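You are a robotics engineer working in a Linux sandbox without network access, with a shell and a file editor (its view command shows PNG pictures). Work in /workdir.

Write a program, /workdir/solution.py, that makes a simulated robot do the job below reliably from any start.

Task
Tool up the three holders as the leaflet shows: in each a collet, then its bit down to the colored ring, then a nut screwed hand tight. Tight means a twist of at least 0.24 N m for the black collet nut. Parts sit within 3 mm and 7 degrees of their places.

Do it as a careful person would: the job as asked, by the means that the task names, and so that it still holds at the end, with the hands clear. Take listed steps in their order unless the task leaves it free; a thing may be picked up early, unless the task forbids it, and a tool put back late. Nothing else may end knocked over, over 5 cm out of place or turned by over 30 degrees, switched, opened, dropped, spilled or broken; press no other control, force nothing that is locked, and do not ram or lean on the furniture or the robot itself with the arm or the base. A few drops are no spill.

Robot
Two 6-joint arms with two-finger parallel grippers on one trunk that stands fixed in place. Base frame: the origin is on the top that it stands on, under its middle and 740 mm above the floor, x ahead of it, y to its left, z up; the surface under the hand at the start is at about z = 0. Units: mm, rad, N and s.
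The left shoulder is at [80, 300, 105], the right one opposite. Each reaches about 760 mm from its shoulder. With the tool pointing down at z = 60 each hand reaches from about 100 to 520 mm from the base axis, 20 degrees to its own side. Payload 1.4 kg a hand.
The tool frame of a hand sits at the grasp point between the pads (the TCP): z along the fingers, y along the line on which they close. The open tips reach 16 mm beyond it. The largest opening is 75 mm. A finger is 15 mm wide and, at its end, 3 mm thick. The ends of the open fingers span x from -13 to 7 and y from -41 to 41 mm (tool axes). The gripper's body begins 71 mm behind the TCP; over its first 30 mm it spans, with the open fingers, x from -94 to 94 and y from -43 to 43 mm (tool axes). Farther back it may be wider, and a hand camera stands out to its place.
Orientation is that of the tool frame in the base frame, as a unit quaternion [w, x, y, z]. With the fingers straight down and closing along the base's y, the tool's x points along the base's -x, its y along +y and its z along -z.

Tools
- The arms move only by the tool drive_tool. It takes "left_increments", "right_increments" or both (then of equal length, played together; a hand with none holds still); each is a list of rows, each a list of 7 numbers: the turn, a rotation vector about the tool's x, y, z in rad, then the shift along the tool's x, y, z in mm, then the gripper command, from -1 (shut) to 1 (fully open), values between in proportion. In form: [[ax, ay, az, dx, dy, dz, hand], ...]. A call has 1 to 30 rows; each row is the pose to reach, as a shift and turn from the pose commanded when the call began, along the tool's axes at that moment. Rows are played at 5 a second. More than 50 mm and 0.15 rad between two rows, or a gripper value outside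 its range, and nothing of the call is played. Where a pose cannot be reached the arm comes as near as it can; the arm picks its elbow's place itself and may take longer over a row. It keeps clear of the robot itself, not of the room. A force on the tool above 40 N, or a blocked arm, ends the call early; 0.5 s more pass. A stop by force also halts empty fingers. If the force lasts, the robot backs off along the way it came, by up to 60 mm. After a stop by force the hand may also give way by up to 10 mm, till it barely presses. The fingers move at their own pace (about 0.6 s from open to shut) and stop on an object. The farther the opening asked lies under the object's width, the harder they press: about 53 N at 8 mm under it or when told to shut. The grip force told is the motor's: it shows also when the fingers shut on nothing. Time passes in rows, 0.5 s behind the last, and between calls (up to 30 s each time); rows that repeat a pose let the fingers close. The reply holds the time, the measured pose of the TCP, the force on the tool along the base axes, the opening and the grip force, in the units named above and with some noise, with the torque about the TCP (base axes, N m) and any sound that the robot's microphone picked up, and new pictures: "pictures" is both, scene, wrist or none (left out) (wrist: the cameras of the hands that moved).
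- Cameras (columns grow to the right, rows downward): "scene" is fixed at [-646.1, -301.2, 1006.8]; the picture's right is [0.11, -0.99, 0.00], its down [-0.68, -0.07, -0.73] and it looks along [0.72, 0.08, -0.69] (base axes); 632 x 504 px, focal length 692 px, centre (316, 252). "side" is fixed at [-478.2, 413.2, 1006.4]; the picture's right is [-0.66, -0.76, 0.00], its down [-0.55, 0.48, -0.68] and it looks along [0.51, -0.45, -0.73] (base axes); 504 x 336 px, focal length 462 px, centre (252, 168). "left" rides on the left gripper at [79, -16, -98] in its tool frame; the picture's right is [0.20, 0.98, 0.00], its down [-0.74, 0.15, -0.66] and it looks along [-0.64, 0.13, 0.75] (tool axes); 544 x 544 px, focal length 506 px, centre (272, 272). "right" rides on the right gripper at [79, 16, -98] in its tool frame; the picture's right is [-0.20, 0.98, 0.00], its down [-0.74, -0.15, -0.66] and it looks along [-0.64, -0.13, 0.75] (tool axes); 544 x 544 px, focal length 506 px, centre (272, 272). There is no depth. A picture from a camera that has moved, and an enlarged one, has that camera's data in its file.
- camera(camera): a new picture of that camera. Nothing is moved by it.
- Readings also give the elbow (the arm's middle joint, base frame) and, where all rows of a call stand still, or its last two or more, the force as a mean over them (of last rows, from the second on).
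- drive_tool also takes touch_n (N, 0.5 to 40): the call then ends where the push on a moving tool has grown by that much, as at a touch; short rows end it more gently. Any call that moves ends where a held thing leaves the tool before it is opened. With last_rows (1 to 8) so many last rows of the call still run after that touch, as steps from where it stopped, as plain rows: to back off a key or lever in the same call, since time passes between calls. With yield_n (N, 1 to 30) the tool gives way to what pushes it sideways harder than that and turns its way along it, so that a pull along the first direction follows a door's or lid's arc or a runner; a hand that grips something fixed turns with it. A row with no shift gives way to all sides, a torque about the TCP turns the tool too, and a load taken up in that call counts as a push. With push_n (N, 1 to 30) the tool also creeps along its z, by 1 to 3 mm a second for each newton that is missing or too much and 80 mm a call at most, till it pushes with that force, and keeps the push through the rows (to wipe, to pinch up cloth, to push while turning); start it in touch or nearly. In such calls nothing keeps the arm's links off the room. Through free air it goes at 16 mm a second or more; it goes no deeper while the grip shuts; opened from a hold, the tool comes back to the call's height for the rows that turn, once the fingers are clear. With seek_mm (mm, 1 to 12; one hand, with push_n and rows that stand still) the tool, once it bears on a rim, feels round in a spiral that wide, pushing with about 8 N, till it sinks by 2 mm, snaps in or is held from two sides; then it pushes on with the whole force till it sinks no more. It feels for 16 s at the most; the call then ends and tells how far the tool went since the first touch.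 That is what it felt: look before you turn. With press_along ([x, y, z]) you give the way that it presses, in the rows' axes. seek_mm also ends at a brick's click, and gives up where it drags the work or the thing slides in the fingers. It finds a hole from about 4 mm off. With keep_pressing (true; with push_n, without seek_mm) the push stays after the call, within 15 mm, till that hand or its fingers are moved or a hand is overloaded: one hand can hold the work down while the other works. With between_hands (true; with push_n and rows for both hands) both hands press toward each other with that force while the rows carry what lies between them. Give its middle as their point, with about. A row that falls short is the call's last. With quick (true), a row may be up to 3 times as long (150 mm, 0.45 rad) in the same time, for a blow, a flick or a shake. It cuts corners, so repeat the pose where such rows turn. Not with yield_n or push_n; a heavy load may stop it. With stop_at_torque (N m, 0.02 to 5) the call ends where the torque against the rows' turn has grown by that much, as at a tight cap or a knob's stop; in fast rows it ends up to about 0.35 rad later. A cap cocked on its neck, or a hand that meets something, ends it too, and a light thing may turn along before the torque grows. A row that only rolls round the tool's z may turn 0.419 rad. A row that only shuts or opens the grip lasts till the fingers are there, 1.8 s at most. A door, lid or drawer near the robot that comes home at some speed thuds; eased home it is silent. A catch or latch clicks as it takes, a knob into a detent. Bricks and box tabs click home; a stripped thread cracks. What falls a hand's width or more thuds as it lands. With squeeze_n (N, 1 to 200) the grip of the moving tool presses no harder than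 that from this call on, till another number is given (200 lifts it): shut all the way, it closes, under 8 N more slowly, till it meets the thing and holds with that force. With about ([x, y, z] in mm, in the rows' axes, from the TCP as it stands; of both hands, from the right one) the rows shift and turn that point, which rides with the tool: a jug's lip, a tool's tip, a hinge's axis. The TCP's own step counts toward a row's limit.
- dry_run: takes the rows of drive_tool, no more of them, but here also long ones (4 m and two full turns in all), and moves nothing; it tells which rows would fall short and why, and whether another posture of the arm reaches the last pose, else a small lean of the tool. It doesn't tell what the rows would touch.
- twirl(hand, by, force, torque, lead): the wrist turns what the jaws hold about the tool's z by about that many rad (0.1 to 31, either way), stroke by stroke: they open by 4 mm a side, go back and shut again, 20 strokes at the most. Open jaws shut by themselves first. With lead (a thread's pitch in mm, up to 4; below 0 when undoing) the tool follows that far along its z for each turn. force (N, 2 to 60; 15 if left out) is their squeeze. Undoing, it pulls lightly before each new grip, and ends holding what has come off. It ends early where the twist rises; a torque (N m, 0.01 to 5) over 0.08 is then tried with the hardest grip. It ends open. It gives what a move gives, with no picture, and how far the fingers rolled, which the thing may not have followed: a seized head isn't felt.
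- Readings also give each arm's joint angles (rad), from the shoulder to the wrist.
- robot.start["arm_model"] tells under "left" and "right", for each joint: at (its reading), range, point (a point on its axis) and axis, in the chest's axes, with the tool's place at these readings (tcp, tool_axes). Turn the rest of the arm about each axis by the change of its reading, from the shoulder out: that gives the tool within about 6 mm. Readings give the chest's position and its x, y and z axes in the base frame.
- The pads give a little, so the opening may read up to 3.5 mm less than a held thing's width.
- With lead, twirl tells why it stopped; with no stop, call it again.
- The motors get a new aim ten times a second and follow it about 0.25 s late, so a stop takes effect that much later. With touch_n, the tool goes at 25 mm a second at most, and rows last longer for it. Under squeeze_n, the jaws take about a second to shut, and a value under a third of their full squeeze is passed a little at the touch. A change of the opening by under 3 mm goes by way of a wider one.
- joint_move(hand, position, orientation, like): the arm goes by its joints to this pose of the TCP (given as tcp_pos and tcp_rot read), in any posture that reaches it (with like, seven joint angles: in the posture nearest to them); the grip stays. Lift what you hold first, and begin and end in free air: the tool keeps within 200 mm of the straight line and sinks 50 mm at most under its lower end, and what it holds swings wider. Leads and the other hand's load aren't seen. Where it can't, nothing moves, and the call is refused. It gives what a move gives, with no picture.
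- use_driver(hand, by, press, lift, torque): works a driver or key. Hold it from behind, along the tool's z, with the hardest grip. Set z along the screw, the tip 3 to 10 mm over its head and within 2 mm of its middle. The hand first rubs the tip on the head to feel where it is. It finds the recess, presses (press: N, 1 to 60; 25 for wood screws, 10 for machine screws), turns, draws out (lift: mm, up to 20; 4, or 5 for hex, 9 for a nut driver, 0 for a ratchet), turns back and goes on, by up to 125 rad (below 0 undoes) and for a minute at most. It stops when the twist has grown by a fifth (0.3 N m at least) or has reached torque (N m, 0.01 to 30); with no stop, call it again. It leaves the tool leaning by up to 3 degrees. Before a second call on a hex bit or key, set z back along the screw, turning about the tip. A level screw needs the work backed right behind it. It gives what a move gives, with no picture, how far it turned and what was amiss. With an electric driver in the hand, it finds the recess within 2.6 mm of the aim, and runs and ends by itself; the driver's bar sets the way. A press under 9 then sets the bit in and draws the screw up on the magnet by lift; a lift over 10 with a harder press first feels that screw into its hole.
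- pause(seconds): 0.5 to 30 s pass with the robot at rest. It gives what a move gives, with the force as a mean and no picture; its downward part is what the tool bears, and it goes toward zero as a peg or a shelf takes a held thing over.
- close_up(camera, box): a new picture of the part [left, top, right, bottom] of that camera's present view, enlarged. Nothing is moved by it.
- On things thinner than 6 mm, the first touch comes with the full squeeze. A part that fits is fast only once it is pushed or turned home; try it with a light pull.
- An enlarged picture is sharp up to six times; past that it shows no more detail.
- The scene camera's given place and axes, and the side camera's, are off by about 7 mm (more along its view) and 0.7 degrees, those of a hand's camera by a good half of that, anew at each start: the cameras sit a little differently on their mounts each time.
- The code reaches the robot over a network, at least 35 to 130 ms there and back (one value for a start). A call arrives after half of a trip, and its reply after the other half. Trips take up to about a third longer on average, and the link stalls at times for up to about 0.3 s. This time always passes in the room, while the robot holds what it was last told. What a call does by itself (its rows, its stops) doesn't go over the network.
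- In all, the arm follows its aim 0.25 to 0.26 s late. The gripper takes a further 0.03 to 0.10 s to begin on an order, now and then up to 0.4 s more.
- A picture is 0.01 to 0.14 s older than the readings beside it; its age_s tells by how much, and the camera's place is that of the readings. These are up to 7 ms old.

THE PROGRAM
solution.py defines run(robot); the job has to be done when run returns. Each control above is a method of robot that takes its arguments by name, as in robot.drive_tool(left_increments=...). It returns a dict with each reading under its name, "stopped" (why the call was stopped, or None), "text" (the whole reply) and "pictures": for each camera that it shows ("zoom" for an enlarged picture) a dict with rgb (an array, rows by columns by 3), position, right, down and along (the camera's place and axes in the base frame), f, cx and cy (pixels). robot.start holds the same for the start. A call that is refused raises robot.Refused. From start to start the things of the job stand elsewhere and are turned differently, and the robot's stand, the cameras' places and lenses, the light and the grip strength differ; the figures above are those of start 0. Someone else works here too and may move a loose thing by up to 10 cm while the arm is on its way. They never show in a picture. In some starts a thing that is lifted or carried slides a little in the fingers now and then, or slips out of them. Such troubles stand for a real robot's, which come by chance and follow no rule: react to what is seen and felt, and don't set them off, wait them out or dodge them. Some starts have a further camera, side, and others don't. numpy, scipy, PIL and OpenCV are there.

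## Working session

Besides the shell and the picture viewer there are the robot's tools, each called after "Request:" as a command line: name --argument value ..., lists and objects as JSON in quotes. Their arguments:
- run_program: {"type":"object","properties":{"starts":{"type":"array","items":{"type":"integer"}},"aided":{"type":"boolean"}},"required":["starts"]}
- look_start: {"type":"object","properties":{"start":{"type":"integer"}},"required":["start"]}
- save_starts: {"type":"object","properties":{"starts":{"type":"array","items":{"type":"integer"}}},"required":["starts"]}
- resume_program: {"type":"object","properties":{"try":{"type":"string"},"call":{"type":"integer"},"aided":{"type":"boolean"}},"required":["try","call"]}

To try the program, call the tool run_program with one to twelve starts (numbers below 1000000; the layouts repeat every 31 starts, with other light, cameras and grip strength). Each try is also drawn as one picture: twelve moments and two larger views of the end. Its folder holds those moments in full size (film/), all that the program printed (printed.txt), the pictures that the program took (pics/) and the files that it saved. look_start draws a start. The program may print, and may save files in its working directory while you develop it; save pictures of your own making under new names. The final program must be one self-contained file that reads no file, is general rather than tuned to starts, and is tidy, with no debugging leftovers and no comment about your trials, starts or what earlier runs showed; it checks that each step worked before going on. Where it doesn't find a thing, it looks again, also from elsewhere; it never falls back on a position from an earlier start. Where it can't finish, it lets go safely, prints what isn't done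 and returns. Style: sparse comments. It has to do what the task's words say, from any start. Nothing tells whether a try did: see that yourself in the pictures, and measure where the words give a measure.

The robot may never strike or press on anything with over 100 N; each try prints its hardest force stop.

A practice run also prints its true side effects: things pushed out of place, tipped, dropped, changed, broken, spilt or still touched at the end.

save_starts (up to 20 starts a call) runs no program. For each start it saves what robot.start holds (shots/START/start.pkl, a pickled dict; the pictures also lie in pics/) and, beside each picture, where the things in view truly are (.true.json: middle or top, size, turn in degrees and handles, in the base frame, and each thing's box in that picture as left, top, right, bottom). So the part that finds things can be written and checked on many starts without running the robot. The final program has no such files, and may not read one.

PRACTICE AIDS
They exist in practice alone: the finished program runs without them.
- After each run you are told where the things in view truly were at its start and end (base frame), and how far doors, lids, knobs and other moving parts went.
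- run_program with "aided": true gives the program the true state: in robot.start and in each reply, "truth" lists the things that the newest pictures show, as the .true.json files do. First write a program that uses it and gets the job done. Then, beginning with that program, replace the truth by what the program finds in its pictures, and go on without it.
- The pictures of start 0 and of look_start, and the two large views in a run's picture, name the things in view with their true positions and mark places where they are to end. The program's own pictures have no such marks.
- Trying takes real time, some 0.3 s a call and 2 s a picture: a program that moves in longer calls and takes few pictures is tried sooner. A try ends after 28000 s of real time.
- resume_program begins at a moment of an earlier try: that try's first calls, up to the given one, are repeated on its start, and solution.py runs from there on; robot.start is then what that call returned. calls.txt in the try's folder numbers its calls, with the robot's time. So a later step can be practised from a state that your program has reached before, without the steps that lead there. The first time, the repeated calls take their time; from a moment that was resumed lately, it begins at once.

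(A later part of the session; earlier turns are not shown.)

```bash
cd /workdir && cat src/d_est.py src/e_arm.py
```

```text
# ---------------------------------------------------------------- where things are

class Estimate:
    """One Kalman filter over the errors of the arms and cameras and the places of the things."""

    def __init__(self):
        self.x, self.P, self.slots = np.zeros(0), np.zeros((0, 0)), {}

    def __getitem__(self, key):
        return self.x[self.slots[key]]

    def put(self, key, mean, sigma):
        if key not in self.slots:
            self.slots[key] = np.arange(len(sigma)) + len(self.x)
            self.x, self.P = np.pad(self.x, (0, len(sigma))), np.pad(self.P, (0, len(sigma)))
        i = self.slots[key]
        self.x[i], self.P[i], self.P[:, i] = mean, 0, 0
        self.P[i, i] = np.square(sigma)

    def doubt(self, key, sigma):
        i = self.slots[key]
        self.P[i, i] += np.square(sigma)

    def slope(self, keys, function):
        value = function()
        J = np.zeros((len(value), len(self.x)))
        for i in np.concatenate([self.slots[key] for key in keys]):
            self.x[i] += 1e-5
            J[:, i] = (function() - value) / 1e-5
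            self.x[i] -= 1e-5
        return value, J

    def spread(self, keys, function, noise):
        J = self.slope(keys, function)[1]
        return np.linalg.cholesky(J @ self.P @ J.T + noise)

    def correct(self, keys, miss, noise):
        """Moves the estimate so that miss() comes to zero; a surprising measurement counts for less."""
        before = self.x.copy()
        for _ in range(2):
            r, J = self.slope(keys, miss)
            r = r - J @ (self.x - before)
            S = J @ self.P @ J.T
            surprise = r @ np.linalg.solve(S + noise, r)
            K = self.P @ J.T @ inv(S + noise * max(1, surprise / 12))
            self.x = before - K @ r
        self.P = self.P - K @ J @ self.P
        self.P = (self.P + self.P.T) / 2


def difference(A, B, pivot):
    return np.r_[apply(A, pivot) - apply(B, pivot), rotvec(A[:3, :3] @ B[:3, :3].T)]


class Thing:
    """Something on the table; rest is how it lies there."""

    def __init__(self, estimate, bodies, place, rest=np.eye(4)):
        self.estimate, self.bodies, self.rest = estimate, list(bodies), rest
        self.seen_by = set()
        estimate.put(self, place, (60, 60, 0.2))

    @property
    def T(self):
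        x, y, yaw = self.estimate[self]
        return pose((x, y, 0), rz(yaw)) @ self.rest


class Part:
    """A collet, bit or nut. It rests on a support, which may be a thing of its own, or it is in a hand."""

    def __init__(self, kind):
        self.kind, self.shape = kind, kind.body()
        self.support = self.body = self.in_hand = None
        self.middle = UP * (kind.foot + kind.top) / 2

    def put(self, support, at=(0, 0, 0)):
        self.lift()
        self.support, self.body = support, self.kind.body(at)
        support.bodies.append(self.body)
        return self

    def lift(self):
        if self.support:
            self.support.bodies.remove(self.body)
        self.support = self.body = None

    @property
    def T(self):
        return self.support.T @ pose(self.body.at)

    @property
    def p(self):
        return apply(self.T, self.middle)


class Sight:
    """The pictures taken from one place by one camera."""

    SLACK = np.diag(np.square([0.8, 0.8, 0.8, 0.004, 0.004, 0.004]))

    def __init__(self, owner, shot, locate, blocked):
        self.owner, self.pictures, self.locate, self.blocked = owner, [Picture(shot)], locate, blocked
        self.bench = owner.bench

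    @property
    def T(self):
        return self.locate()

    def close_up(self, points, least):
        wide = self.pictures[0]
        uv = self.pixel(points)
        half = min(max(np.ptp(uv, axis=0).max() / 2, least), 200) * wide.size / wide.size.min()
        middle = np.clip((uv.min(0) + uv.max(0)) / 2, half, wide.size - half)
        box = [int(v) for v in np.r_[middle - half, middle + half]]
        return self.bench.robot.close_up(camera=self.owner.name, box=box)['pictures']['zoom']

    def zoom(self, points, least=60):
        """Adds a close-up of the given points."""
        self.pictures.append(Picture(self.close_up(points, least)))

    def closer(self, points, least=42):
        return Sight(self.owner, self.close_up(points, least), self.locate, self.blocked)

    def pixel(self, X):
        return self.pictures[0].pixel(apply(inv(self.T), X))

    def ground(self, uv, height):
        T = self.T
        ray = self.pictures[0].ray(uv) @ T[:3, :3].T
        return T[:3, 3] + ray * (height - T[2, 3]) / np.minimum(ray[..., 2:], -0.05)

    def covered(self, X, but=None):
        T = self.T
        return self.blocked(apply(inv(T), X)) | self.bench.hides(X, T[:3, 3], but)

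    def sees(self, X, but=None, border=8):
        X = np.atleast_2d(X)
        return self.pictures[0].shows(apply(inv(self.T), X), border) & ~self.covered(X, but)

    def cover(self, but):
        return lambda Y: self.covered(apply(self.T, Y), but)

    def fit(self, bodies, guess, pivot, spread, covered):
        size = abs(spread[:3]).sum(1).max()
        fit = Fit(bodies, guess, pivot, spread, covered).search(self.pictures[0], 20000 if size > 8 else 3000)
        if size > 8:
            narrow = np.minimum(norm(spread, axis=1), (2, 2, 3, 0.02, 0.02, 0.02))
            second = Fit(bodies, fit.T, pivot, np.diag(narrow), covered).search(self.pictures[0])
            fit.u = np.linalg.solve(spread, difference(second.T, guess, pivot))
        fit.refine(self.pictures[:1])
        return fit.refine(self.pictures, (6, 4, 3, 2, 2)) if len(self.pictures) > 1 else fit

    def fit_near(self, bodies, T, pivot, sigma, but=None):
        """Fits bodies near a pose in the room; sigma is the leeway in its shifts and turns."""
        into = inv(self.T)
        spread = np.kron(np.eye(2), into[:3, :3]) @ np.diag(sigma)
        return self.fit(bodies, into @ T, pivot, spread, self.cover(but))

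    def accept(self, thing, fit):
        thing.seen_by.add(self.owner)
        self.bench.estimate.correct((self.owner, thing), lambda: difference(inv(self.T) @ thing.T, fit.T, fit.pivot),
                                    fit.covariance + self.SLACK)

    def find(self, thing, pivot, least=0.55):
        """Fits a thing where it is expected; gives its pose as this sight shows it, or None."""
        guess = inv(self.T) @ thing.T
        spread = self.bench.estimate.spread((self.owner, thing), lambda: difference(inv(self.T) @ thing.T, guess, pivot),
                                            self.SLACK * 2)
        fit = self.fit(thing.bodies, guess, pivot, spread, self.cover(thing))
        if fit.score < least or fit.count < 50:
            return None
        self.accept(thing, fit)
        return self.T @ fit.T

    @cached_property
    def colours(self):
        """Log colours of the picture, relative to the table's."""
        picture = self.pictures[0]
        logs = np.log(cv2.GaussianBlur(picture.rgb.astype(np.float32), (0, 0), 0.8) + 10)
        sample = logs[::4, ::4][self.open[::4, ::4] & on_bench(self.ground(picture.grid(4), 0))]
        sample = sample if len(sample) > 200 else logs[::4, ::4].reshape(-1, 3)
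        blueness = sample[:, 2] - sample[:, 0]
        return logs - np.median(sample[blueness >= np.percentile(blueness, 75)], axis=0)

    @cached_property
    def open(self):
        """The pixels that the robot does not block."""
        picture = self.pictures[0]
        X = self.ground(picture.grid(4), 0)
        blocked = self.blocked(apply(inv(self.T), X.reshape(-1, 3))).reshape(X.shape[:2])
        return ~np.kron(blocked, np.ones((4, 4), bool))[:picture.size[1], :picture.size[0]]


def on_bench(X):
    return (X[..., 0] > -120) & (np.hypot(X[..., 0] - 60, X[..., 1] + 150) < 900) & (X[..., 1] < 520)


def behind_spheres(X, eye, spheres):
    way, centres = unit(X - eye), spheres[:, :3] - eye
    along = np.clip(way @ centres.T, 0, norm(X - eye, axis=1)[:, None])
    return ((centres ** 2).sum(1) - 2 * along * (way @ centres.T) + along ** 2 < (0.85 * spheres[:, 3]) ** 2).any(1)


class Camera:
    """A camera that stands in the room."""

    def __init__(self, bench, name):
        self.bench, self.name = bench, name
        bench.estimate.put(self, 0, (7, 7, 10, 0.009, 0.009, 0.009))

    def sight(self, shot=None):
        shot = shot or self.bench.robot.camera(camera=self.name)['pictures'][self.name]
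        told, spheres = Picture(shot).pose, np.vstack([MAST] + [arm.outline() for arm in self.bench.arms])

        def locate():
            e = self.bench.estimate[self]
            return told @ pose(e[:3], turn(e[3:]))

        return Sight(self, shot, locate, lambda Y: behind_spheres(apply(locate(), Y), told[:3, 3], spheres))

# ---------------------------------------------------------------- the arms

# Friction holds a joint until its command leads it by LAG; a one-row pulse beyond KICK moves it by GAIN of the excess.
LAG = np.array([0.008, 0.022, 0.016, 0.017, 0.016, 0.014])
KICK = np.array([0.012, 0.043, 0.027, 0.028, 0.027, 0.022])
GAIN = np.array([0.3, 0.75, 0.6, 0.45, 0.3, 0.35])
MIDDLE = np.array([0.4, 0.3, 1.4, 1.3, 1.57, 0])


class Arm:
    def __init__(self, bench, name):
        self.bench, self.name = bench, name
        self.robot, self.estimate = robot, estimate = bench.robot, bench.estimate
        self.side = 1 if name == 'right' else -1
        self.foot = np.array([60., -300. * self.side, 0.])
        self.read(robot.start)
        self.command, self.opening, self.held, self.at_work = None, 75., None, False
        self.kick = np.array([KICK, KICK])
        self.lens = Picture(robot.start['pictures'][name])
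        self.mount = inv(forward(self.side, self.q)) @ self.lens.pose
        self.calibrate_mount(self.lens)
        # Joint offsets and gains, shift and lean of the foot, turn of the camera.
        estimate.put(self, 0, np.repeat([0.02, 0.035, 0.01, 10, 0.012, 0.005], [3, 3, 6, 3, 3, 3]))
        estimate.correct([self], lambda: (self.tool - forward(self.side, self.q))[:3, 3], 64 * np.eye(3))

    def calibrate_mount(self, picture):
        runs = [(np.array(run) + (0, self.gap / 2, 0)) * (1, s, 1) for run in FINGER_RUNS for s in (-1, 1)]
        spread = np.diag([4, 4, 4, 0.004, 0.004, 0.004])
        fit = Fit([Wire(runs, 1.7)], inv(self.mount), self.mount[:3, 3], spread).search(picture, 10000)
        self.calibrated = fit.refine([picture]).score > 0.75
        if self.calibrated:
            self.mount = inv(fit.T)

    def read(self, reply):
        self.reply, name = reply, self.name
        q = np.array(reply[name + '_joint angles'])[[0, 1, 3, 4, 5, 6]]
        told = pose(reply[name + '_tcp_pos'], Rotation.from_quat(np.roll(reply[name + '_tcp_rot'], -1)).as_matrix())
        w = np.repeat([1 / 0.07, 1 / 8e-4], 3)
        A = np.vstack([jacobian(self.side, q) * w[:, None], np.eye(6) / 4e-4])
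        b = np.r_[difference(told, forward(self.side, q), (0, 0, 0)) * w, np.zeros(6)]
        self.q = q + np.linalg.lstsq(A, b, rcond=None)[0]
        self.gap = reply[name + '_finger_gap']
        self.force, self.moment = np.array(reply[name + '_force']), np.array(reply[name + '_moment'])

    @property
    def base(self):
        e = self.estimate[self]
        return shifted(about(self.foot, turn(e[15:18])), e[12:15])

    def frames(self, q):
        e, base = self.estimate[self], self.base
        return [base @ frame for frame in chain(self.side, q + e[:6] + e[6:12] * (q - MIDDLE))]

    @property
    def tool(self):
        return self.frames(self.q)[-1]

    @property
    def eye(self):
        """The camera in the tool's frame."""
        return self.mount @ pose(R=turn(self.estimate[self][18:]))

    def joints(self, T, margin=0.04):
        """The readings at which the tool truly has pose T, or None."""
        e, q = self.estimate[self], inverse(self.side, inv(self.base) @ T, -0.2)
        if q is not None:
            q = (q - e[:6] + e[6:12] * MIDDLE) / (1 + e[6:12])
            if np.all((q > LOW + margin) & (q < HIGH - margin)):
                return q
        return None

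    def spheres(self, Q, opening):
        """Spheres round the links, the fingers, the hand and its load, for each of the joint positions Q."""
        hand = hand_spheres(self.side, opening)
        if self.held:
            kind = self.held.kind
            axis = np.linspace(kind.foot + 5, kind.top - 5, 5)[:, None] * UP
            hand = np.vstack([hand, np.c_[apply(self.held.in_hand, axis), np.full(5, kind.width / 2 + 1)]])
        frames = self.frames(np.atleast_2d(Q))
        groups = [(frames[joint], np.array(group, float)) for joint, group in [*LINK_SPHERES.items(), (6, hand)]]
        centres = [group[:, :3] @ T[:, :3, :3].transpose(0, 2, 1) + T[:, None, :3, 3] for T, group in groups]
        return np.hstack(centres), np.concatenate([group[:, 3] for _, group in groups])

    @property
    def pedestal(self):
        return np.array([(*apply(self.base, self.foot + UP * z), 50) for z in (20, 65, 110)])

    def outline(self):
        centres, radii = self.spheres(self.q, self.gap)
        return np.vstack([self.pedestal, np.c_[centres[0], radii]])

    @property
    def other(self):
        return next(arm for arm in self.bench.arms if arm is not self)

    def sight(self):
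        shots = self.reply.get('pictures') or {}
        shot = shots[self.name] if self.name in shots else self.robot.camera(camera=self.name)['pictures'][self.name]
        q, gap, eye, held = self.q, self.gap, self.eye, self.held
        spheres = np.vstack([MAST, self.other.outline(), self.outline()[:8]])
        T = self.tool @ eye

        def blocked(Y):
            X = apply(eye, Y)
            out = behind_fingers(X, eye[:3, 3], gap) | behind_spheres(apply(T, Y), T[:3, 3], spheres)
            if held:
                into = inv(held.in_hand)
                start = eye[:3, 3] + unit(X - eye[:3, 3]) * np.minimum(norm(X - eye[:3, 3], axis=1), 180)[:, None]
                out |= hidden([held.shape], apply(into, start), apply(into, eye[:3, 3]))
            return out

        return Sight(self, shot, lambda: self.frames(q)[-1] @ self.eye, blocked)

    def inspect(self, sight):
        """Finds how the held part sits between the fingers."""
        part, eye = self.held, self.eye
        into = np.kron(np.eye(2), eye[:3, :3].T)

        def covered(Y):
            return behind_fingers(apply(eye, Y), eye[:3, 3], self.gap) | self.bench.hides(apply(sight.T, Y), sight.T[:3, 3])

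        fits = []
        for slip in (1, 3.5):
            spread = into @ np.diag([1.5 * slip, 0.6, 1.5 * slip, 0.015, 0.035 * slip, 0.015])
            fits.append(sight.fit([part.shape], inv(eye) @ part.in_hand, UP * (part.kind.low + 5), spread, covered))
            if fits[-1].score > 0.75:
                break
        fit = max(fits, key=lambda fit: fit.score)
        if fit.score < 0.45:
            raise Trouble(f'the {part.kind.name} does not show between the fingers')
        part.in_hand = eye @ fit.T

    def hold_still(self):
        """Makes the present pose the commanded one."""
        self.command = forward(self.side, np.clip(self.q, LOW + 0.005, HIGH - 0.005))
        w = np.roll(Rotation.from_matrix(self.command[:3, :3]).as_quat(), 1)
        self.read(self.robot.joint_move(hand=self.name, position=self.command[:3, 3].tolist(), orientation=w.tolist()))

    def play(self, commands, opening=None, look=False, **options):
        """Plays joint commands, one row each, and gives the reason if the robot stopped early."""
        if self.command is None:
            self.hold_still()
        self.opening = self.opening if opening is None else opening
        poses = [self.command]
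        for goal in forward(self.side, np.clip(commands, LOW + 0.002, HIGH - 0.002)):
            start = poses[-1]
            d = difference(goal, start, (0, 0, 0))
            n = math.ceil(max(norm(d[:3]) / 48, norm(d[3:]) / 0.145, 1))
            poses += [pose(start[:3, 3] + d[:3] * k / n, turn(d[3:] * k / n) @ start[:3, :3]) for k in range(1, n + 1)]
        for first in range(1, len(poses), 30):
            steps = inv(self.command) @ np.array(poses[first:first + 30])
            rows = [[*rotvec(T[:3, :3]).tolist(), *T[:3, 3].tolist(), self.opening / 37.5 - 1] for T in steps]
            wanted = {'pictures': 'wrist'} if look and first + 30 >= len(poses) else {}
            self.read(self.robot.drive_tool(**{self.name + '_increments': rows}, **wanted, **options))
            self.command = self.command @ steps[-1]
            if self.reply['stopped'] or 'short by' in self.reply['text']:
                self.command = None
                return self.reply['stopped'] or 'the arm fell short'
        return None

    def follow(self, way, relax=True, **options):
        """Moves through joint positions, leading each joint by what its friction takes."""
        way = np.array(way)
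        ahead = way[np.minimum(np.arange(len(way)) + 1, len(way) - 1)] - np.vstack([self.q, way[:-1]])
        led = way + LAG * np.clip(ahead / 0.002, -1, 1)
        return self.play([*led, led[-1], way[-1]] if relax else led, **options)

    def line(self, goal, step):
        start = self.tool
        d = difference(goal, start, (0, 0, 0))
        n = math.ceil(max(norm(d[:3]) / step, norm(d[3:]) / 0.12, 1))
        way = [self.joints(pose(start[:3, 3] + d[:3] * k / n, turn(d[3:] * k / n) @ start[:3, :3]), -0.02)
               for k in range(1, n + 1)]
        if any(q is None for q in way):
            raise Trouble('a pose is out of reach')
        return way

    def glide(self, goal, step=15, **options):
        return self.follow(self.line(goal, step), **options)

    def grip(self, opening, **options):
        return self.play([self.q] * 2, opening, **options)

    def nudge(self, error):
        """Moves the joints by small amounts: by a pulse, or for more by a short steady lead."""
        start, sign, size = self.q, np.sign(error), abs(error)
        back, joint = (sign < 0).astype(int), np.arange(6)
        far = size > 0.012
        pulse = np.where(far, 0, sign * (self.kick[back, joint] + size / GAIN))
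        lead = np.where(far, error + sign * LAG, 0)
        rows = [start + lead] * 2 * int(far.any()) + [start + lead + pulse, start + error * np.where(far, 1, 0.6)]
        self.play(rows)
        short = np.where(far, 0, size - sign * (self.q - start)) * abs(sign)
        self.kick[back, joint] = np.clip(self.kick[back, joint] + np.clip(0.5 * short / GAIN, -0.004, 0.005),
                                         0.5 * KICK, 1.7 * KICK)

    def settle(self, goal, point, sideways, height=1.5, tries=10):
        """Brings a point of the tool to where it is in pose goal; the wrist takes up the last sideways error."""
        target, wanted = apply(goal, point), self.joints(goal, -0.02)
        if wanted is None:
            raise Trouble('a pose is out of reach')
        for _ in range(tries):
            miss = target - apply(self.tool, point)
            error = wanted - self.q
            J = jacobian(self.side, self.q, apply(forward(self.side, self.q), point))[:3]
            move = np.where(abs(error) > (0.006, 0.012, 0.012, 0.02, 0.02, 0.025), error, 0)
            if norm(miss[:2]) < sideways and abs(miss[2]) < height and not move[3:].any():
                return True
            if abs((miss - J @ move)[2]) > 0.7 * height:
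                move[1] += (miss - J @ move)[2] / J[2, 1]
            move[3:5] += np.linalg.solve(J[:2, 3:5], (miss - J @ move)[:2])
            self.nudge(np.where(abs(move) * norm(J, axis=0) > 0.4 * sideways, move, 0))
        return False
```

```bash
cd /workdir && cat src/f_bench.py src/g_plan.py
```

```text
# ---------------------------------------------------------------- finding the things

def face_marks(T, length, width, margin, drop):
    """Points in a face that lies in the x-y plane of T, and pairs of points beside it, the second one lower."""
    x, y = np.linspace(-1, 1, 10) * (length / 2 - 4), np.linspace(-1, 1, 5) * (width / 2 - 4)
    inside = [(a, b, 0) for a in x for b in y]
    beside = [(a, s * (width / 2 + margin), 0) for a in x for s in (-1, 1)]
    beside += [(s * (length / 2 + margin), b, 0) for b in y for s in (-1, 1)]
    return np.vstack([apply(T, inside), apply(T, beside), apply(T, beside) - UP * drop])


CARD_MARKS = face_marks(Card.FACE @ pose((0, 0, 148), rx(math.pi / 2)), 420, 297, 9, 0)
RACK_MARKS = face_marks(pose(UP * 29.5), 250, 80, 10, 29.5)
STAND_MARKS = face_marks(pose(UP * 25), 147, 29, 8, 25)


def hunt(sight, marks, paleness, count):
    """The likeliest places (x, y, yaw) of a face that is paler than what is beside it."""
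    picture, into = sight.pictures[0], inv(sight.T)
    pale = np.clip(sight.colours @ np.float32(paleness[:3]) + paleness[3], 0, 1) - 0.5
    pale = np.pad(cv2.GaussianBlur(pale, (0, 0), 1) * sight.open, 1)

    def merit(places):
        c, s = np.cos(places[:, 2:]), np.sin(places[:, 2:])
        x, y, z = marks.T
        X = np.stack([places[:, :1] + c * x - s * y, places[:, 1:2] + s * x + c * y, z + 0 * c], -1)
        uv = np.clip(picture.pixel(apply(into, X)) + 1, 0, picture.size + 1).astype(int)
        v = pale[uv[..., 1], uv[..., 0]]
        return v[:, :50].mean(1) - np.minimum(v[:, 50:80], v[:, 80:]).mean(1) - ~on_bench(places)

    start = sight.ground(RNG.random((60000, 2)) * picture.size * 1.3 - picture.size * 0.15, marks[:50, 2].mean())
    places = np.c_[start[:, :2], RNG.uniform(-math.pi, math.pi, len(start))][on_bench(start)][:20000]
    if len(places) < 500:
        return []
    places = places[np.argsort(-np.concatenate([merit(part) for part in np.array_split(places, 10)]))[:400]]
    merits = merit(places)
    for size in np.geomspace(25, 1.5, 45):
        trial = places + RNG.normal(size=places.shape) * size * (1, 1, 0.008)
        new = merit(trial)
        places, merits = np.where((new > merits)[:, None], trial, places), np.maximum(new, merits)
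    found = []
    for i in np.argsort(-merits):
        if merits[i] > 0.2 and all(norm(places[i, :2] - place[:2]) > 25 for place in found):
            found.append(places[i])
    return found[:count]


def hues(colours):
    """How blue, green and red each pixel is; above 1 is clearly so."""
    red, blue = colours[..., 0] - colours[..., 1], colours[..., 2] - colours[..., 1]
    return np.stack([(blue - 0.5 * np.maximum(red, 0)) / 0.18, np.minimum(-red / 0.1, -blue / 0.3), red / 0.55], -1)


def colour_at(sight, X, but):
    """The share of each colour among the points X, or None if too few of them show."""
    seen = sight.sees(X, but)
    if seen.mean() < 0.4:
        return None
    u, v = sight.pixel(X[seen]).astype(int).T
    return (hues(sight.colours[v, u]) > 1).mean(0)


def assign(shares):
    """Colours for three places from their shares, if at least two of them are clear."""
    order = max(itertools.permutations(range(3)), key=lambda order: shares[range(3), order].sum())
    return [COLOURS[i] for i in order] if (shares[range(3), order] > 0.06).sum() >= 2 else None


def blobs(sight, mask, height, areas):
    """Where the patches of a mask lie whose area in square mm is within the given range."""
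    _, _, stats, centres = cv2.connectedComponentsWithStats(np.uint8(mask & sight.open))
    X = sight.ground(centres[1:] + 0.5, height)
    scale = norm(X - sight.T[:3, 3], axis=1) / sight.pictures[0].f
    area, extent = stats[1:, 4] * scale ** 2, stats[1:, 2:4].max(1) * scale
    return X[(area > areas[0]) & (area < areas[1]) & (extent < 80) & on_bench(X)]


def gaps(X, spheres):
    """How far each point is from the nearest of the spheres."""
    squares = (X ** 2).sum(-1)[..., None] - 2 * X @ spheres[:, :3].T + (spheres[:, :3] ** 2).sum(1)
    return (np.sqrt(abs(squares)) - spheres[:, 3]).min(-1)


CELLS = np.array([(x, y, 12) for x in range(-105, 900, 30) for y in range(-900, 520, 30)
                  if math.hypot(x - 60, abs(y) - 300) < 780], float)


class Bench:
    """The robot's picture of its table: what stands where, and how much room is left."""

    def __init__(self, robot):
        self.robot, self.estimate = robot, Estimate()
        self.things, self.loose, self.bits = [], [], {}
        self.leaflet = self.rack = self.stand = self.order = None
        self.patches, self.depth = np.zeros((3, 3)), math.inf
        self.fitted = {x: [] for x in HOLDER_X}
        self.unseen, self.bare = np.ones(len(CELLS)), np.zeros(len(CELLS), bool)
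        self.arms = [Arm(self, 'right'), Arm(self, 'left')]
        self.cameras = [Camera(self, name) for name in ('scene', 'side') if name in robot.start['pictures']]

    def hides(self, X, eye, but=None):
        out = np.zeros(len(X), bool)
        if len(X):
            middle = X.mean(0)
            line, size = np.linspace(middle, middle + unit(eye - middle) * 400, 40), norm(X - middle, axis=1).max() + 8
            for thing in self.things:
                into = inv(thing.T)
                near = [body for body in thing.bodies if body.distance(apply(into, line)).min() < size]
                if near and thing is not but:
                    out |= hidden(near, apply(into, X), apply(into, eye), min(400, norm(eye - middle)))
        return out

    def stack(self, x):
        """The bodies of a holder and of what is in it."""
        return [RACK[1 + HOLDER_X.index(x)]] + [part.body for part in self.fitted[x]]

    def top(self, x):
        return max(body.at[2] + body.section[:, 1].max() for body in self.stack(x))

    def clearance(self, arm, Q, opening, spare=(), floor=0, close=False):
        """The least room round the arm at each of Q, sparing some bodies.

        For close work the load and the other arm do not count, and the fingers may skim flat things."""
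        X, radii = arm.spheres(Q, opening)
        if close and arm.held:
            X, radii = X[:, :-5], radii[:-5]
        flat, room = X[..., 2] - floor - radii, X[..., 0] + 230 - radii
        if self.rack:
            room = np.minimum(room, self.depth - apply(inv(self.rack.T), X)[..., 1] - radii)
        for thing in self.things:
            Y, blur = apply(inv(thing.T), X), (0 if arm in thing.seen_by or close else 10) + 5 * (thing is self.leaflet)
            for body in thing.bodies:
                if isinstance(body, Block):
                    flat = np.minimum(flat, body.distance(Y) - radii - blur)
                elif body not in spare:
                    room = np.minimum(room, body.distance(Y) - radii - blur)
        if close:
            fingers = flat[:, LINK_COUNT:LINK_COUNT + FINGER_COUNT]
            fingers += 25 * (fingers > -1.5)
        room = np.minimum(room, flat)
        room[:, 8:] = np.minimum(room[:, 8:], from_cylinder(X[:, 8:] - arm.pedestal[0, :3], 50, -20, 130) - radii[8:])
        own = norm(X[:, LINK_COUNT:, None] - X[:, None, :3], axis=-1) - radii[:3] - radii[LINK_COUNT:, None]
        other = np.vstack([MAST, arm.other.pedestal if close else arm.other.outline()])
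        return np.minimum(np.minimum(room, gaps(X, other) - radii - 8).min(1), own.min((1, 2)))

    def add(self, sight, fit, bodies, rest=np.eye(4)):
        T = sight.T @ fit.T @ inv(rest)
        thing = Thing(self.estimate, bodies, (*T[:2, 3], math.atan2(T[1, 0], T[0, 0])), rest)
        sight.accept(thing, fit)
        self.things.append(thing)
        return thing

    def candidates(self, sight, bodies, marks, paleness, count):
        """Fits of a big thing at its likeliest places, with the sights that they were made in."""
        for x, y, yaw in hunt(sight, marks, paleness, count):
            T, near = pose((x, y, 0), rz(yaw)), sight
            X = apply(T, marks)
            if sight.sees(X[:50]).mean() < 0.25:
                continue
            if np.ptp(sight.pixel(X), axis=0).max() < 190 and marks is not CARD_MARKS:
                near = sight.closer(np.vstack([X, X + UP * 50]))
            yield near, near.fit_near(bodies, T, marks[:50].mean(0), (7, 7, 6, 0.02, 0.02, 0.04))

    def seek_leaflet(self, sight):
        fits = [fit for _, fit in self.candidates(sight, [Card()], CARD_MARKS, (1.8, 0, 0, -0.55), 4) if fit.count > 120]
        fit = max(fits, key=lambda fit: fit.score * fit.count ** 0.5, default=None)
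        if fit and fit.score > 0.55:
            self.leaflet = self.add(sight, fit, fit.bodies)

    def seek_rack(self, sight):
        for near, fit in self.candidates(sight, RACK, RACK_MARKS, (7, 0, -5.5, -0.5), 2):
            if fit.score > 0.52 and fit.count > 600:
                self.rack = self.add(near, fit, RACK)
                if apply(inv(self.rack.T), self.arms[0].foot)[1] > 0:
                    self.estimate.x[self.estimate.slots[self.rack][2]] += math.pi
                # What lies behind the leaflet is not known, so the arms go no farther back than they are.
                spheres = np.vstack([arm.outline() for arm in self.arms])
                self.depth = max(425, (apply(inv(self.rack.T), spheres[:, :3])[:, 1] + spheres[:, 3]).max() + 25)
                return

    def seek_stand(self, sight):
        for near, fit in self.candidates(sight, STAND, STAND_MARKS, (2.8, 0, 0, -0.55), 3):
            T = near.T @ fit.T
            shares = []
            for x in SLOT_X:
                centre = apply(T, (x, 0, RING_IN_STAND))
                front = unit((near.T[:3, 3] - centre) * (1, 1, 0)) * 6
                X = np.array([centre + rz(a) @ front + UP * z for a in (-0.8, -0.4, 0, 0.4, 0.8) for z in (2, 4, 6)])
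                share = colour_at(near, X, None)
                shares.append(np.zeros(3) if share is None else share / 5)
            order = assign(np.array(shares))
            if order and fit.score > 0.5:
                self.stand = self.add(near, fit, STAND)
                for colour, x in zip(order, SLOT_X):
                    self.bits[colour] = Part(BITS[colour]).put(self.stand, (x, 0, RING_IN_STAND))
                return

    def read_patches(self, sight):
        """Reads which colour the rack's label gives each holder."""
        T = self.rack.T
        eye = apply(inv(T), sight.T[:3, 3])
        if abs(eye[1]) - 40 > 0.15 * norm(eye):
            for i, x in enumerate(HOLDER_X):
                X = apply(T, [(x + dx, 40.5 * np.sign(eye[1]), z) for dx in range(-34, 35, 2) for z in (11, 15, 19)])
                share = colour_at(sight, X, self.rack)
                self.patches[i] = np.maximum(self.patches[i], 0 if share is None else share)
            self.order = assign(self.patches)

    def count(self, kind):
        parts = self.loose + [arm.held for arm in self.arms if arm.held] + sum(self.fitted.values(), [])
        return sum(part.kind is kind for part in parts)

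    def forget(self, part):
        """Gives up a part's place; it is then sought round there first."""
        self.unseen = np.maximum(self.unseen, 0.1 + 3 * np.exp(-(norm(CELLS - part.p, axis=1) / 130) ** 2))
        self.take(part)

    def take(self, part):
        if part in self.loose:
            self.loose.remove(part)
            self.things.remove(part.support)
        part.lift()

    def seek_parts(self, sight):
        """Adds the loose collets and nuts that this sight shows and that were not known."""
        colours = sight.colours
        red, blue = colours[..., 0] - colours[..., 1], colours[..., 2] - colours[..., 1]
        dark = cv2.morphologyEx(np.uint8(colours[..., 1] < -0.7), cv2.MORPH_OPEN, np.ones((3, 3))) > 0
        for kind, mask, areas in ((COLLET, (blue < -0.36) & (red > 0.05) & (red < 0.55), (70, 900)),
                                  (NUT, dark, (350, 2200))):
            spots = blobs(sight, mask, kind.top / 2, areas)
            for X in spots:
                known = [part for part in self.loose if part.kind is kind and norm(part.p - X) < 0.7 * kind.width + 8]
                if not known and not sight.covered(X[None])[0] and (sight.owner in self.arms or self.count(kind) < 3):
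                    self.examine(sight, kind, X)

    def examine(self, sight, kind, X):
        small = sight.pictures[0].f * kind.width / norm(X - sight.T[:3, 3]) < 32
        if small and self.count(kind) >= 3:
            return
        near = sight.closer([X]) if small else sight
        part = Part(kind)
        fit = near.fit_near([part.shape], pose(X - part.middle), part.middle, (4, 4, 4, 0.015, 0.015, 0.001))
        if fit.score > 0.6 and fit.count > 70 or fit.score > 0.48 and fit.count > 140:
            X = apply(near.T @ fit.T, part.middle)
            twins = [other for other in self.loose if other.kind is kind and norm(other.p - X) < 140]
            for other in sorted(twins, key=lambda other: norm(other.p - X)):
                if norm(other.p - X) < kind.width or self.count(kind) >= 3 and sight.owner not in other.support.seen_by:
                    self.take(other)
            self.loose.append(part.put(self.add(near, fit, [])))

    def seek(self, sight):
        """Takes in all that a sight shows."""
        if not self.leaflet:
            self.seek_leaflet(sight)
        if not self.rack:
            self.seek_rack(sight)
        if not self.stand:
            self.seek_stand(sight)
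        if self.rack and not self.order and sight.owner in self.rack.seen_by:
            self.read_patches(sight)
        self.seek_parts(sight)
        seen = sight.sees(CELLS)
        detail = sight.pictures[0].f / norm(CELLS[seen] - sight.T[:3, 3], axis=1)
        self.unseen[seen] *= 1 - np.minimum(0.6 * detail, 0.85)
        u, v = sight.pixel(CELLS[seen] * (1, 1, 0)).astype(int).clip(0, sight.pictures[0].size - 1).T
        self.bare[seen] = abs(sight.colours[v, u, 2] - sight.colours[v, u, 0]) < 0.2

    def review(self, sight):
        """Refits the known things that a sight shows well, the big ones first, and then seeks the others."""
        for thing, marks in ((self.rack, RACK_MARKS), (self.stand, STAND_MARKS), (self.leaflet, CARD_MARKS)):
            if thing and sight.sees(apply(thing.T, marks[:50]), thing).mean() > 0.4:
                sight.find(thing, marks[:50].mean(0), 0.5)
        for part in list(self.loose):
            if sight.owner in self.arms and norm(part.p - sight.T[:3, 3]) < 450 and sight.sees(part.p, part.support, 25)[0]:
                sight.find(part.support, part.middle)
        self.seek(sight)


# ---------------------------------------------------------------- planning

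STRIDE = np.array([400, 450, 380, 240, 170, 90])
TILTS = np.radians([-25, -12, 0, 8, 16, 24, 31, 37, 42, 47, 51])
YAWS = np.radians(np.arange(-180, 180, 12))
Stance = namedtuple('Stance', 'cost arm tilt yaw')


def travel(a, b):
    """Roughly how far the hand goes between two joint positions."""
    return norm((a - b) * STRIDE, axis=-1)


def route(arm, goal, opening):
    """Corners of a free way through the air; near its ends it may be as tight as they are."""
    room = partial(arm.bench.clearance, arm, opening=opening, floor=35)
    start, ends = arm.q, room([arm.q, goal]) - 2

    def roomy(Q, margin):
        return room(Q) >= np.minimum(margin, np.minimum(ends[0] + 0.1 * travel(Q, start), ends[1] + 0.1 * travel(Q, goal)))

    def free(a, b, margin):
        return roomy(np.linspace(a, b, 2 + int(travel(a, b) / 14)), margin).all()

    for margin in (25, 25, 16, 10):
        if free(start, goal, margin):
            return [start, goal]
        Q = start + np.clip(RNG.uniform(-0.4, 1.4, (900, 1)), 0, 1) * (goal - start)
        Q += RNG.normal(size=Q.shape) * RNG.uniform(0.1, 1.3, (900, 1)) * (0.35, 0.5, 0.45, 0.4, 0.2, 0.4)
        Q = Q[((Q > LOW + 0.1) & (Q < HIGH - 0.1)).all(1) & (abs(Q[:, 4] - 1.57) < 1) & (Q[:, 2] > 0.6)]
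        Q = np.vstack([start, goal, Q[roomy(Q, margin + 4)][:300]])
        length, checked = travel(Q[:, None], Q) + 40, set()
        length += length ** 2 / 3000
        for _ in range(250):
            before = dijkstra(length, indices=0, return_predecessors=True)[1]
            if before[1] < 0:
                break
            path = [1]
            while path[-1]:
                path.append(before[path[-1]])
            for i, j in zip(path, path[1:]):
                if (i, j) not in checked and not free(Q[i], Q[j], margin):
                    length[i, j] = length[j, i] = 0
                    break
                checked.add((i, j))
            else:
                return list(Q[path[::-1]])
    raise Trouble('no free way for the arm')


def grasp(kind, rest, yaw, tilt):
    """The tool's pose, from the origin of a part that is turned by rest, for gripping it."""
    R = rest[:3, :3] @ downward(yaw, tilt)
    pad = UP * (kind.low + 5 * math.cos(tilt) + max(6.8 * math.sin(tilt), -4.4 * math.sin(tilt)))
    return pose(rest[:3, :3] @ pad - R @ PAD, R)


def away(T):
    """The direction in which the hand comes and goes."""
    return unit(UP - T[:3, 2])


def wide(kind):
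    """How far the fingers open to pick a part up."""
    return min(kind.width * 2.6, 62)


def stances(arm, poses, openings, spare):
    """The cost of working through each list of poses, by how much room and joint travel is left."""
    costs, rows = np.full(len(poses), math.inf), {}
    for i, group in enumerate(poses):
        Q = list(itertools.takewhile(lambda q: q is not None, (arm.joints(T, 0.08) for T in group)))
        if len(Q) == len(group) and abs(np.diff(Q, axis=0)).max() < 0.9:
            rows[i] = Q
    if rows:
        Q = np.array(list(rows.values()))
        room = [arm.bench.clearance(arm, Q.reshape(-1, 6), opening, spare, close=True) for opening in openings]
        room = np.min(room, axis=0).reshape(len(Q), -1).min(1)
        strain = 0.12 * Q[:, 0, 5] ** 2 + 0.8 * (Q[:, 0, 4] - 1.57) ** 2 + 4 * np.maximum(0.75 - Q[..., 2].min(1), 0)
        costs[list(rows)] = np.where(room > 3, strain + 0.018 * np.maximum(17 - room, 0) ** 2, math.inf)
    return costs


def best_stance(arm, tilt, poses, openings, spare):
    costs = stances(arm, [poses(yaw) for yaw in YAWS], openings, spare)
    return Stance(costs.min() + (tilt - 0.14) ** 2 + 0.4 * (arm.side < 0), arm, tilt, YAWS[costs.argmin()])


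def table_stance(arm, tilt, kind, T, spare=()):
    """How best to pick up or set down a part that has pose T."""
    def poses(yaw):
        G = shifted(grasp(kind, T, yaw, tilt), T[:3, 3])
        return [G, shifted(G, 30 * away(G) - UP * kind.foot * 0.4), shifted(G, 70 * away(G))]

    return best_stance(arm, tilt, poses, (kind.width, wide(kind)), spare)


def holder_stance(arm, tilt, kind, x):
    """How best to put a part into a holder."""
    bench = arm.bench
    foot, entry = apply(bench.rack.T, (x, 0, 0)), bench.top(x) - kind.foot

    def poses(yaw):
        G = shifted(grasp(kind, np.eye(4), yaw, tilt), foot + UP * kind.seat)
        turned = [about(foot, rz(-0.5)) @ G] if kind is NUT else []
        return [G, shifted(G, 45 * away(G)), shifted(G, UP * (entry + 10 - kind.seat))] + turned

    return best_stance(arm, tilt, poses, (kind.width, kind.width + 16), bench.stack(x))


def stroke_range(arm, x):
    """How well the hand can turn a nut at best, with which tilt, and through which falling run of yaws."""
    bench = arm.bench
    seat, best = apply(bench.rack.T, (x, 0, NUT_TIGHT)), (0, 0, [])
    yaws = math.atan2(*(seat - arm.foot)[1::-1]) + np.arange(1.68, -1.7, -0.12)
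    for tilt in TILTS[2:]:
        poses = [shifted(grasp(NUT, np.eye(4), yaw, tilt), seat) for yaw in yaws]
        costs = stances(arm, [[shifted(G, -3 * UP), shifted(G, 8 * UP)] for G in poses], (35, 54), bench.stack(x))
        for good, run in itertools.groupby(zip(costs, yaws), lambda pair: pair[0] < 2.2):
            run = [yaw for _, yaw in run]
            merit = len(run) / (1 + 2 * tilt ** 2)
            if good and len(run) > 2 and merit > best[0]:
                best = merit, tilt, run
    return best


def postures(arm, count):
    """Random joint positions with the hand pointing more or less down."""
    Q = RNG.uniform((-1.3, -0.9, 0.7, -0.6, 1.3, -1.7), (2.2, 0.8, 2.5, 0.9, 1.85, 1.7), (count, 6))
    Q[:, 3] = math.pi - Q[:, 1] - Q[:, 2] - Q[:, 3]
    return Q[((Q > LOW + 0.12) & (Q < HIGH - 0.12)).all(1)]


def viewpoints(arm, X, worth):
    """Joint positions, best first, from which the hand's camera shows most of the points X."""
    Q = postures(arm, 2500)
    Q = Q[arm.bench.clearance(arm, Q, 75, floor=70) > 28][:700]
    eyes = arm.frames(Q)[-1] @ arm.eye
    Y = (X - eyes[:, None, :3, 3]) @ eyes[:, :3, :3]
    shown = arm.lens.shows(Y, 30)
    shown[shown] = ~behind_fingers(apply(arm.eye, Y[shown]), arm.eye[:3, 3], 75)
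    gain = shown * worth * np.clip((560 - norm(Y, axis=2)) / 280, 0, 1) / (1 + travel(Q, arm.q)[:, None] / 2500)
    best = np.argsort(-gain.sum(1))[:12]
    for i in best:
        gain[i, shown[i]] *= ~arm.bench.hides(X[shown[i]], eyes[i, :3, 3])
    return sorted(((gain[i].sum(), arm, Q[i]) for i in best), key=lambda view: -view[0])[:3]


def resting_place(arm):
    """Joint positions with the hand drawn in, away from the work."""
    Q = np.array([(heading, -0.6, 2.05, 1.4, 1.57, 0) for heading in (-0.6, -0.9, -0.3, 0, -1.2)])
    return Q[np.minimum(arm.bench.clearance(arm, Q, arm.opening), 25).argmax()]
```

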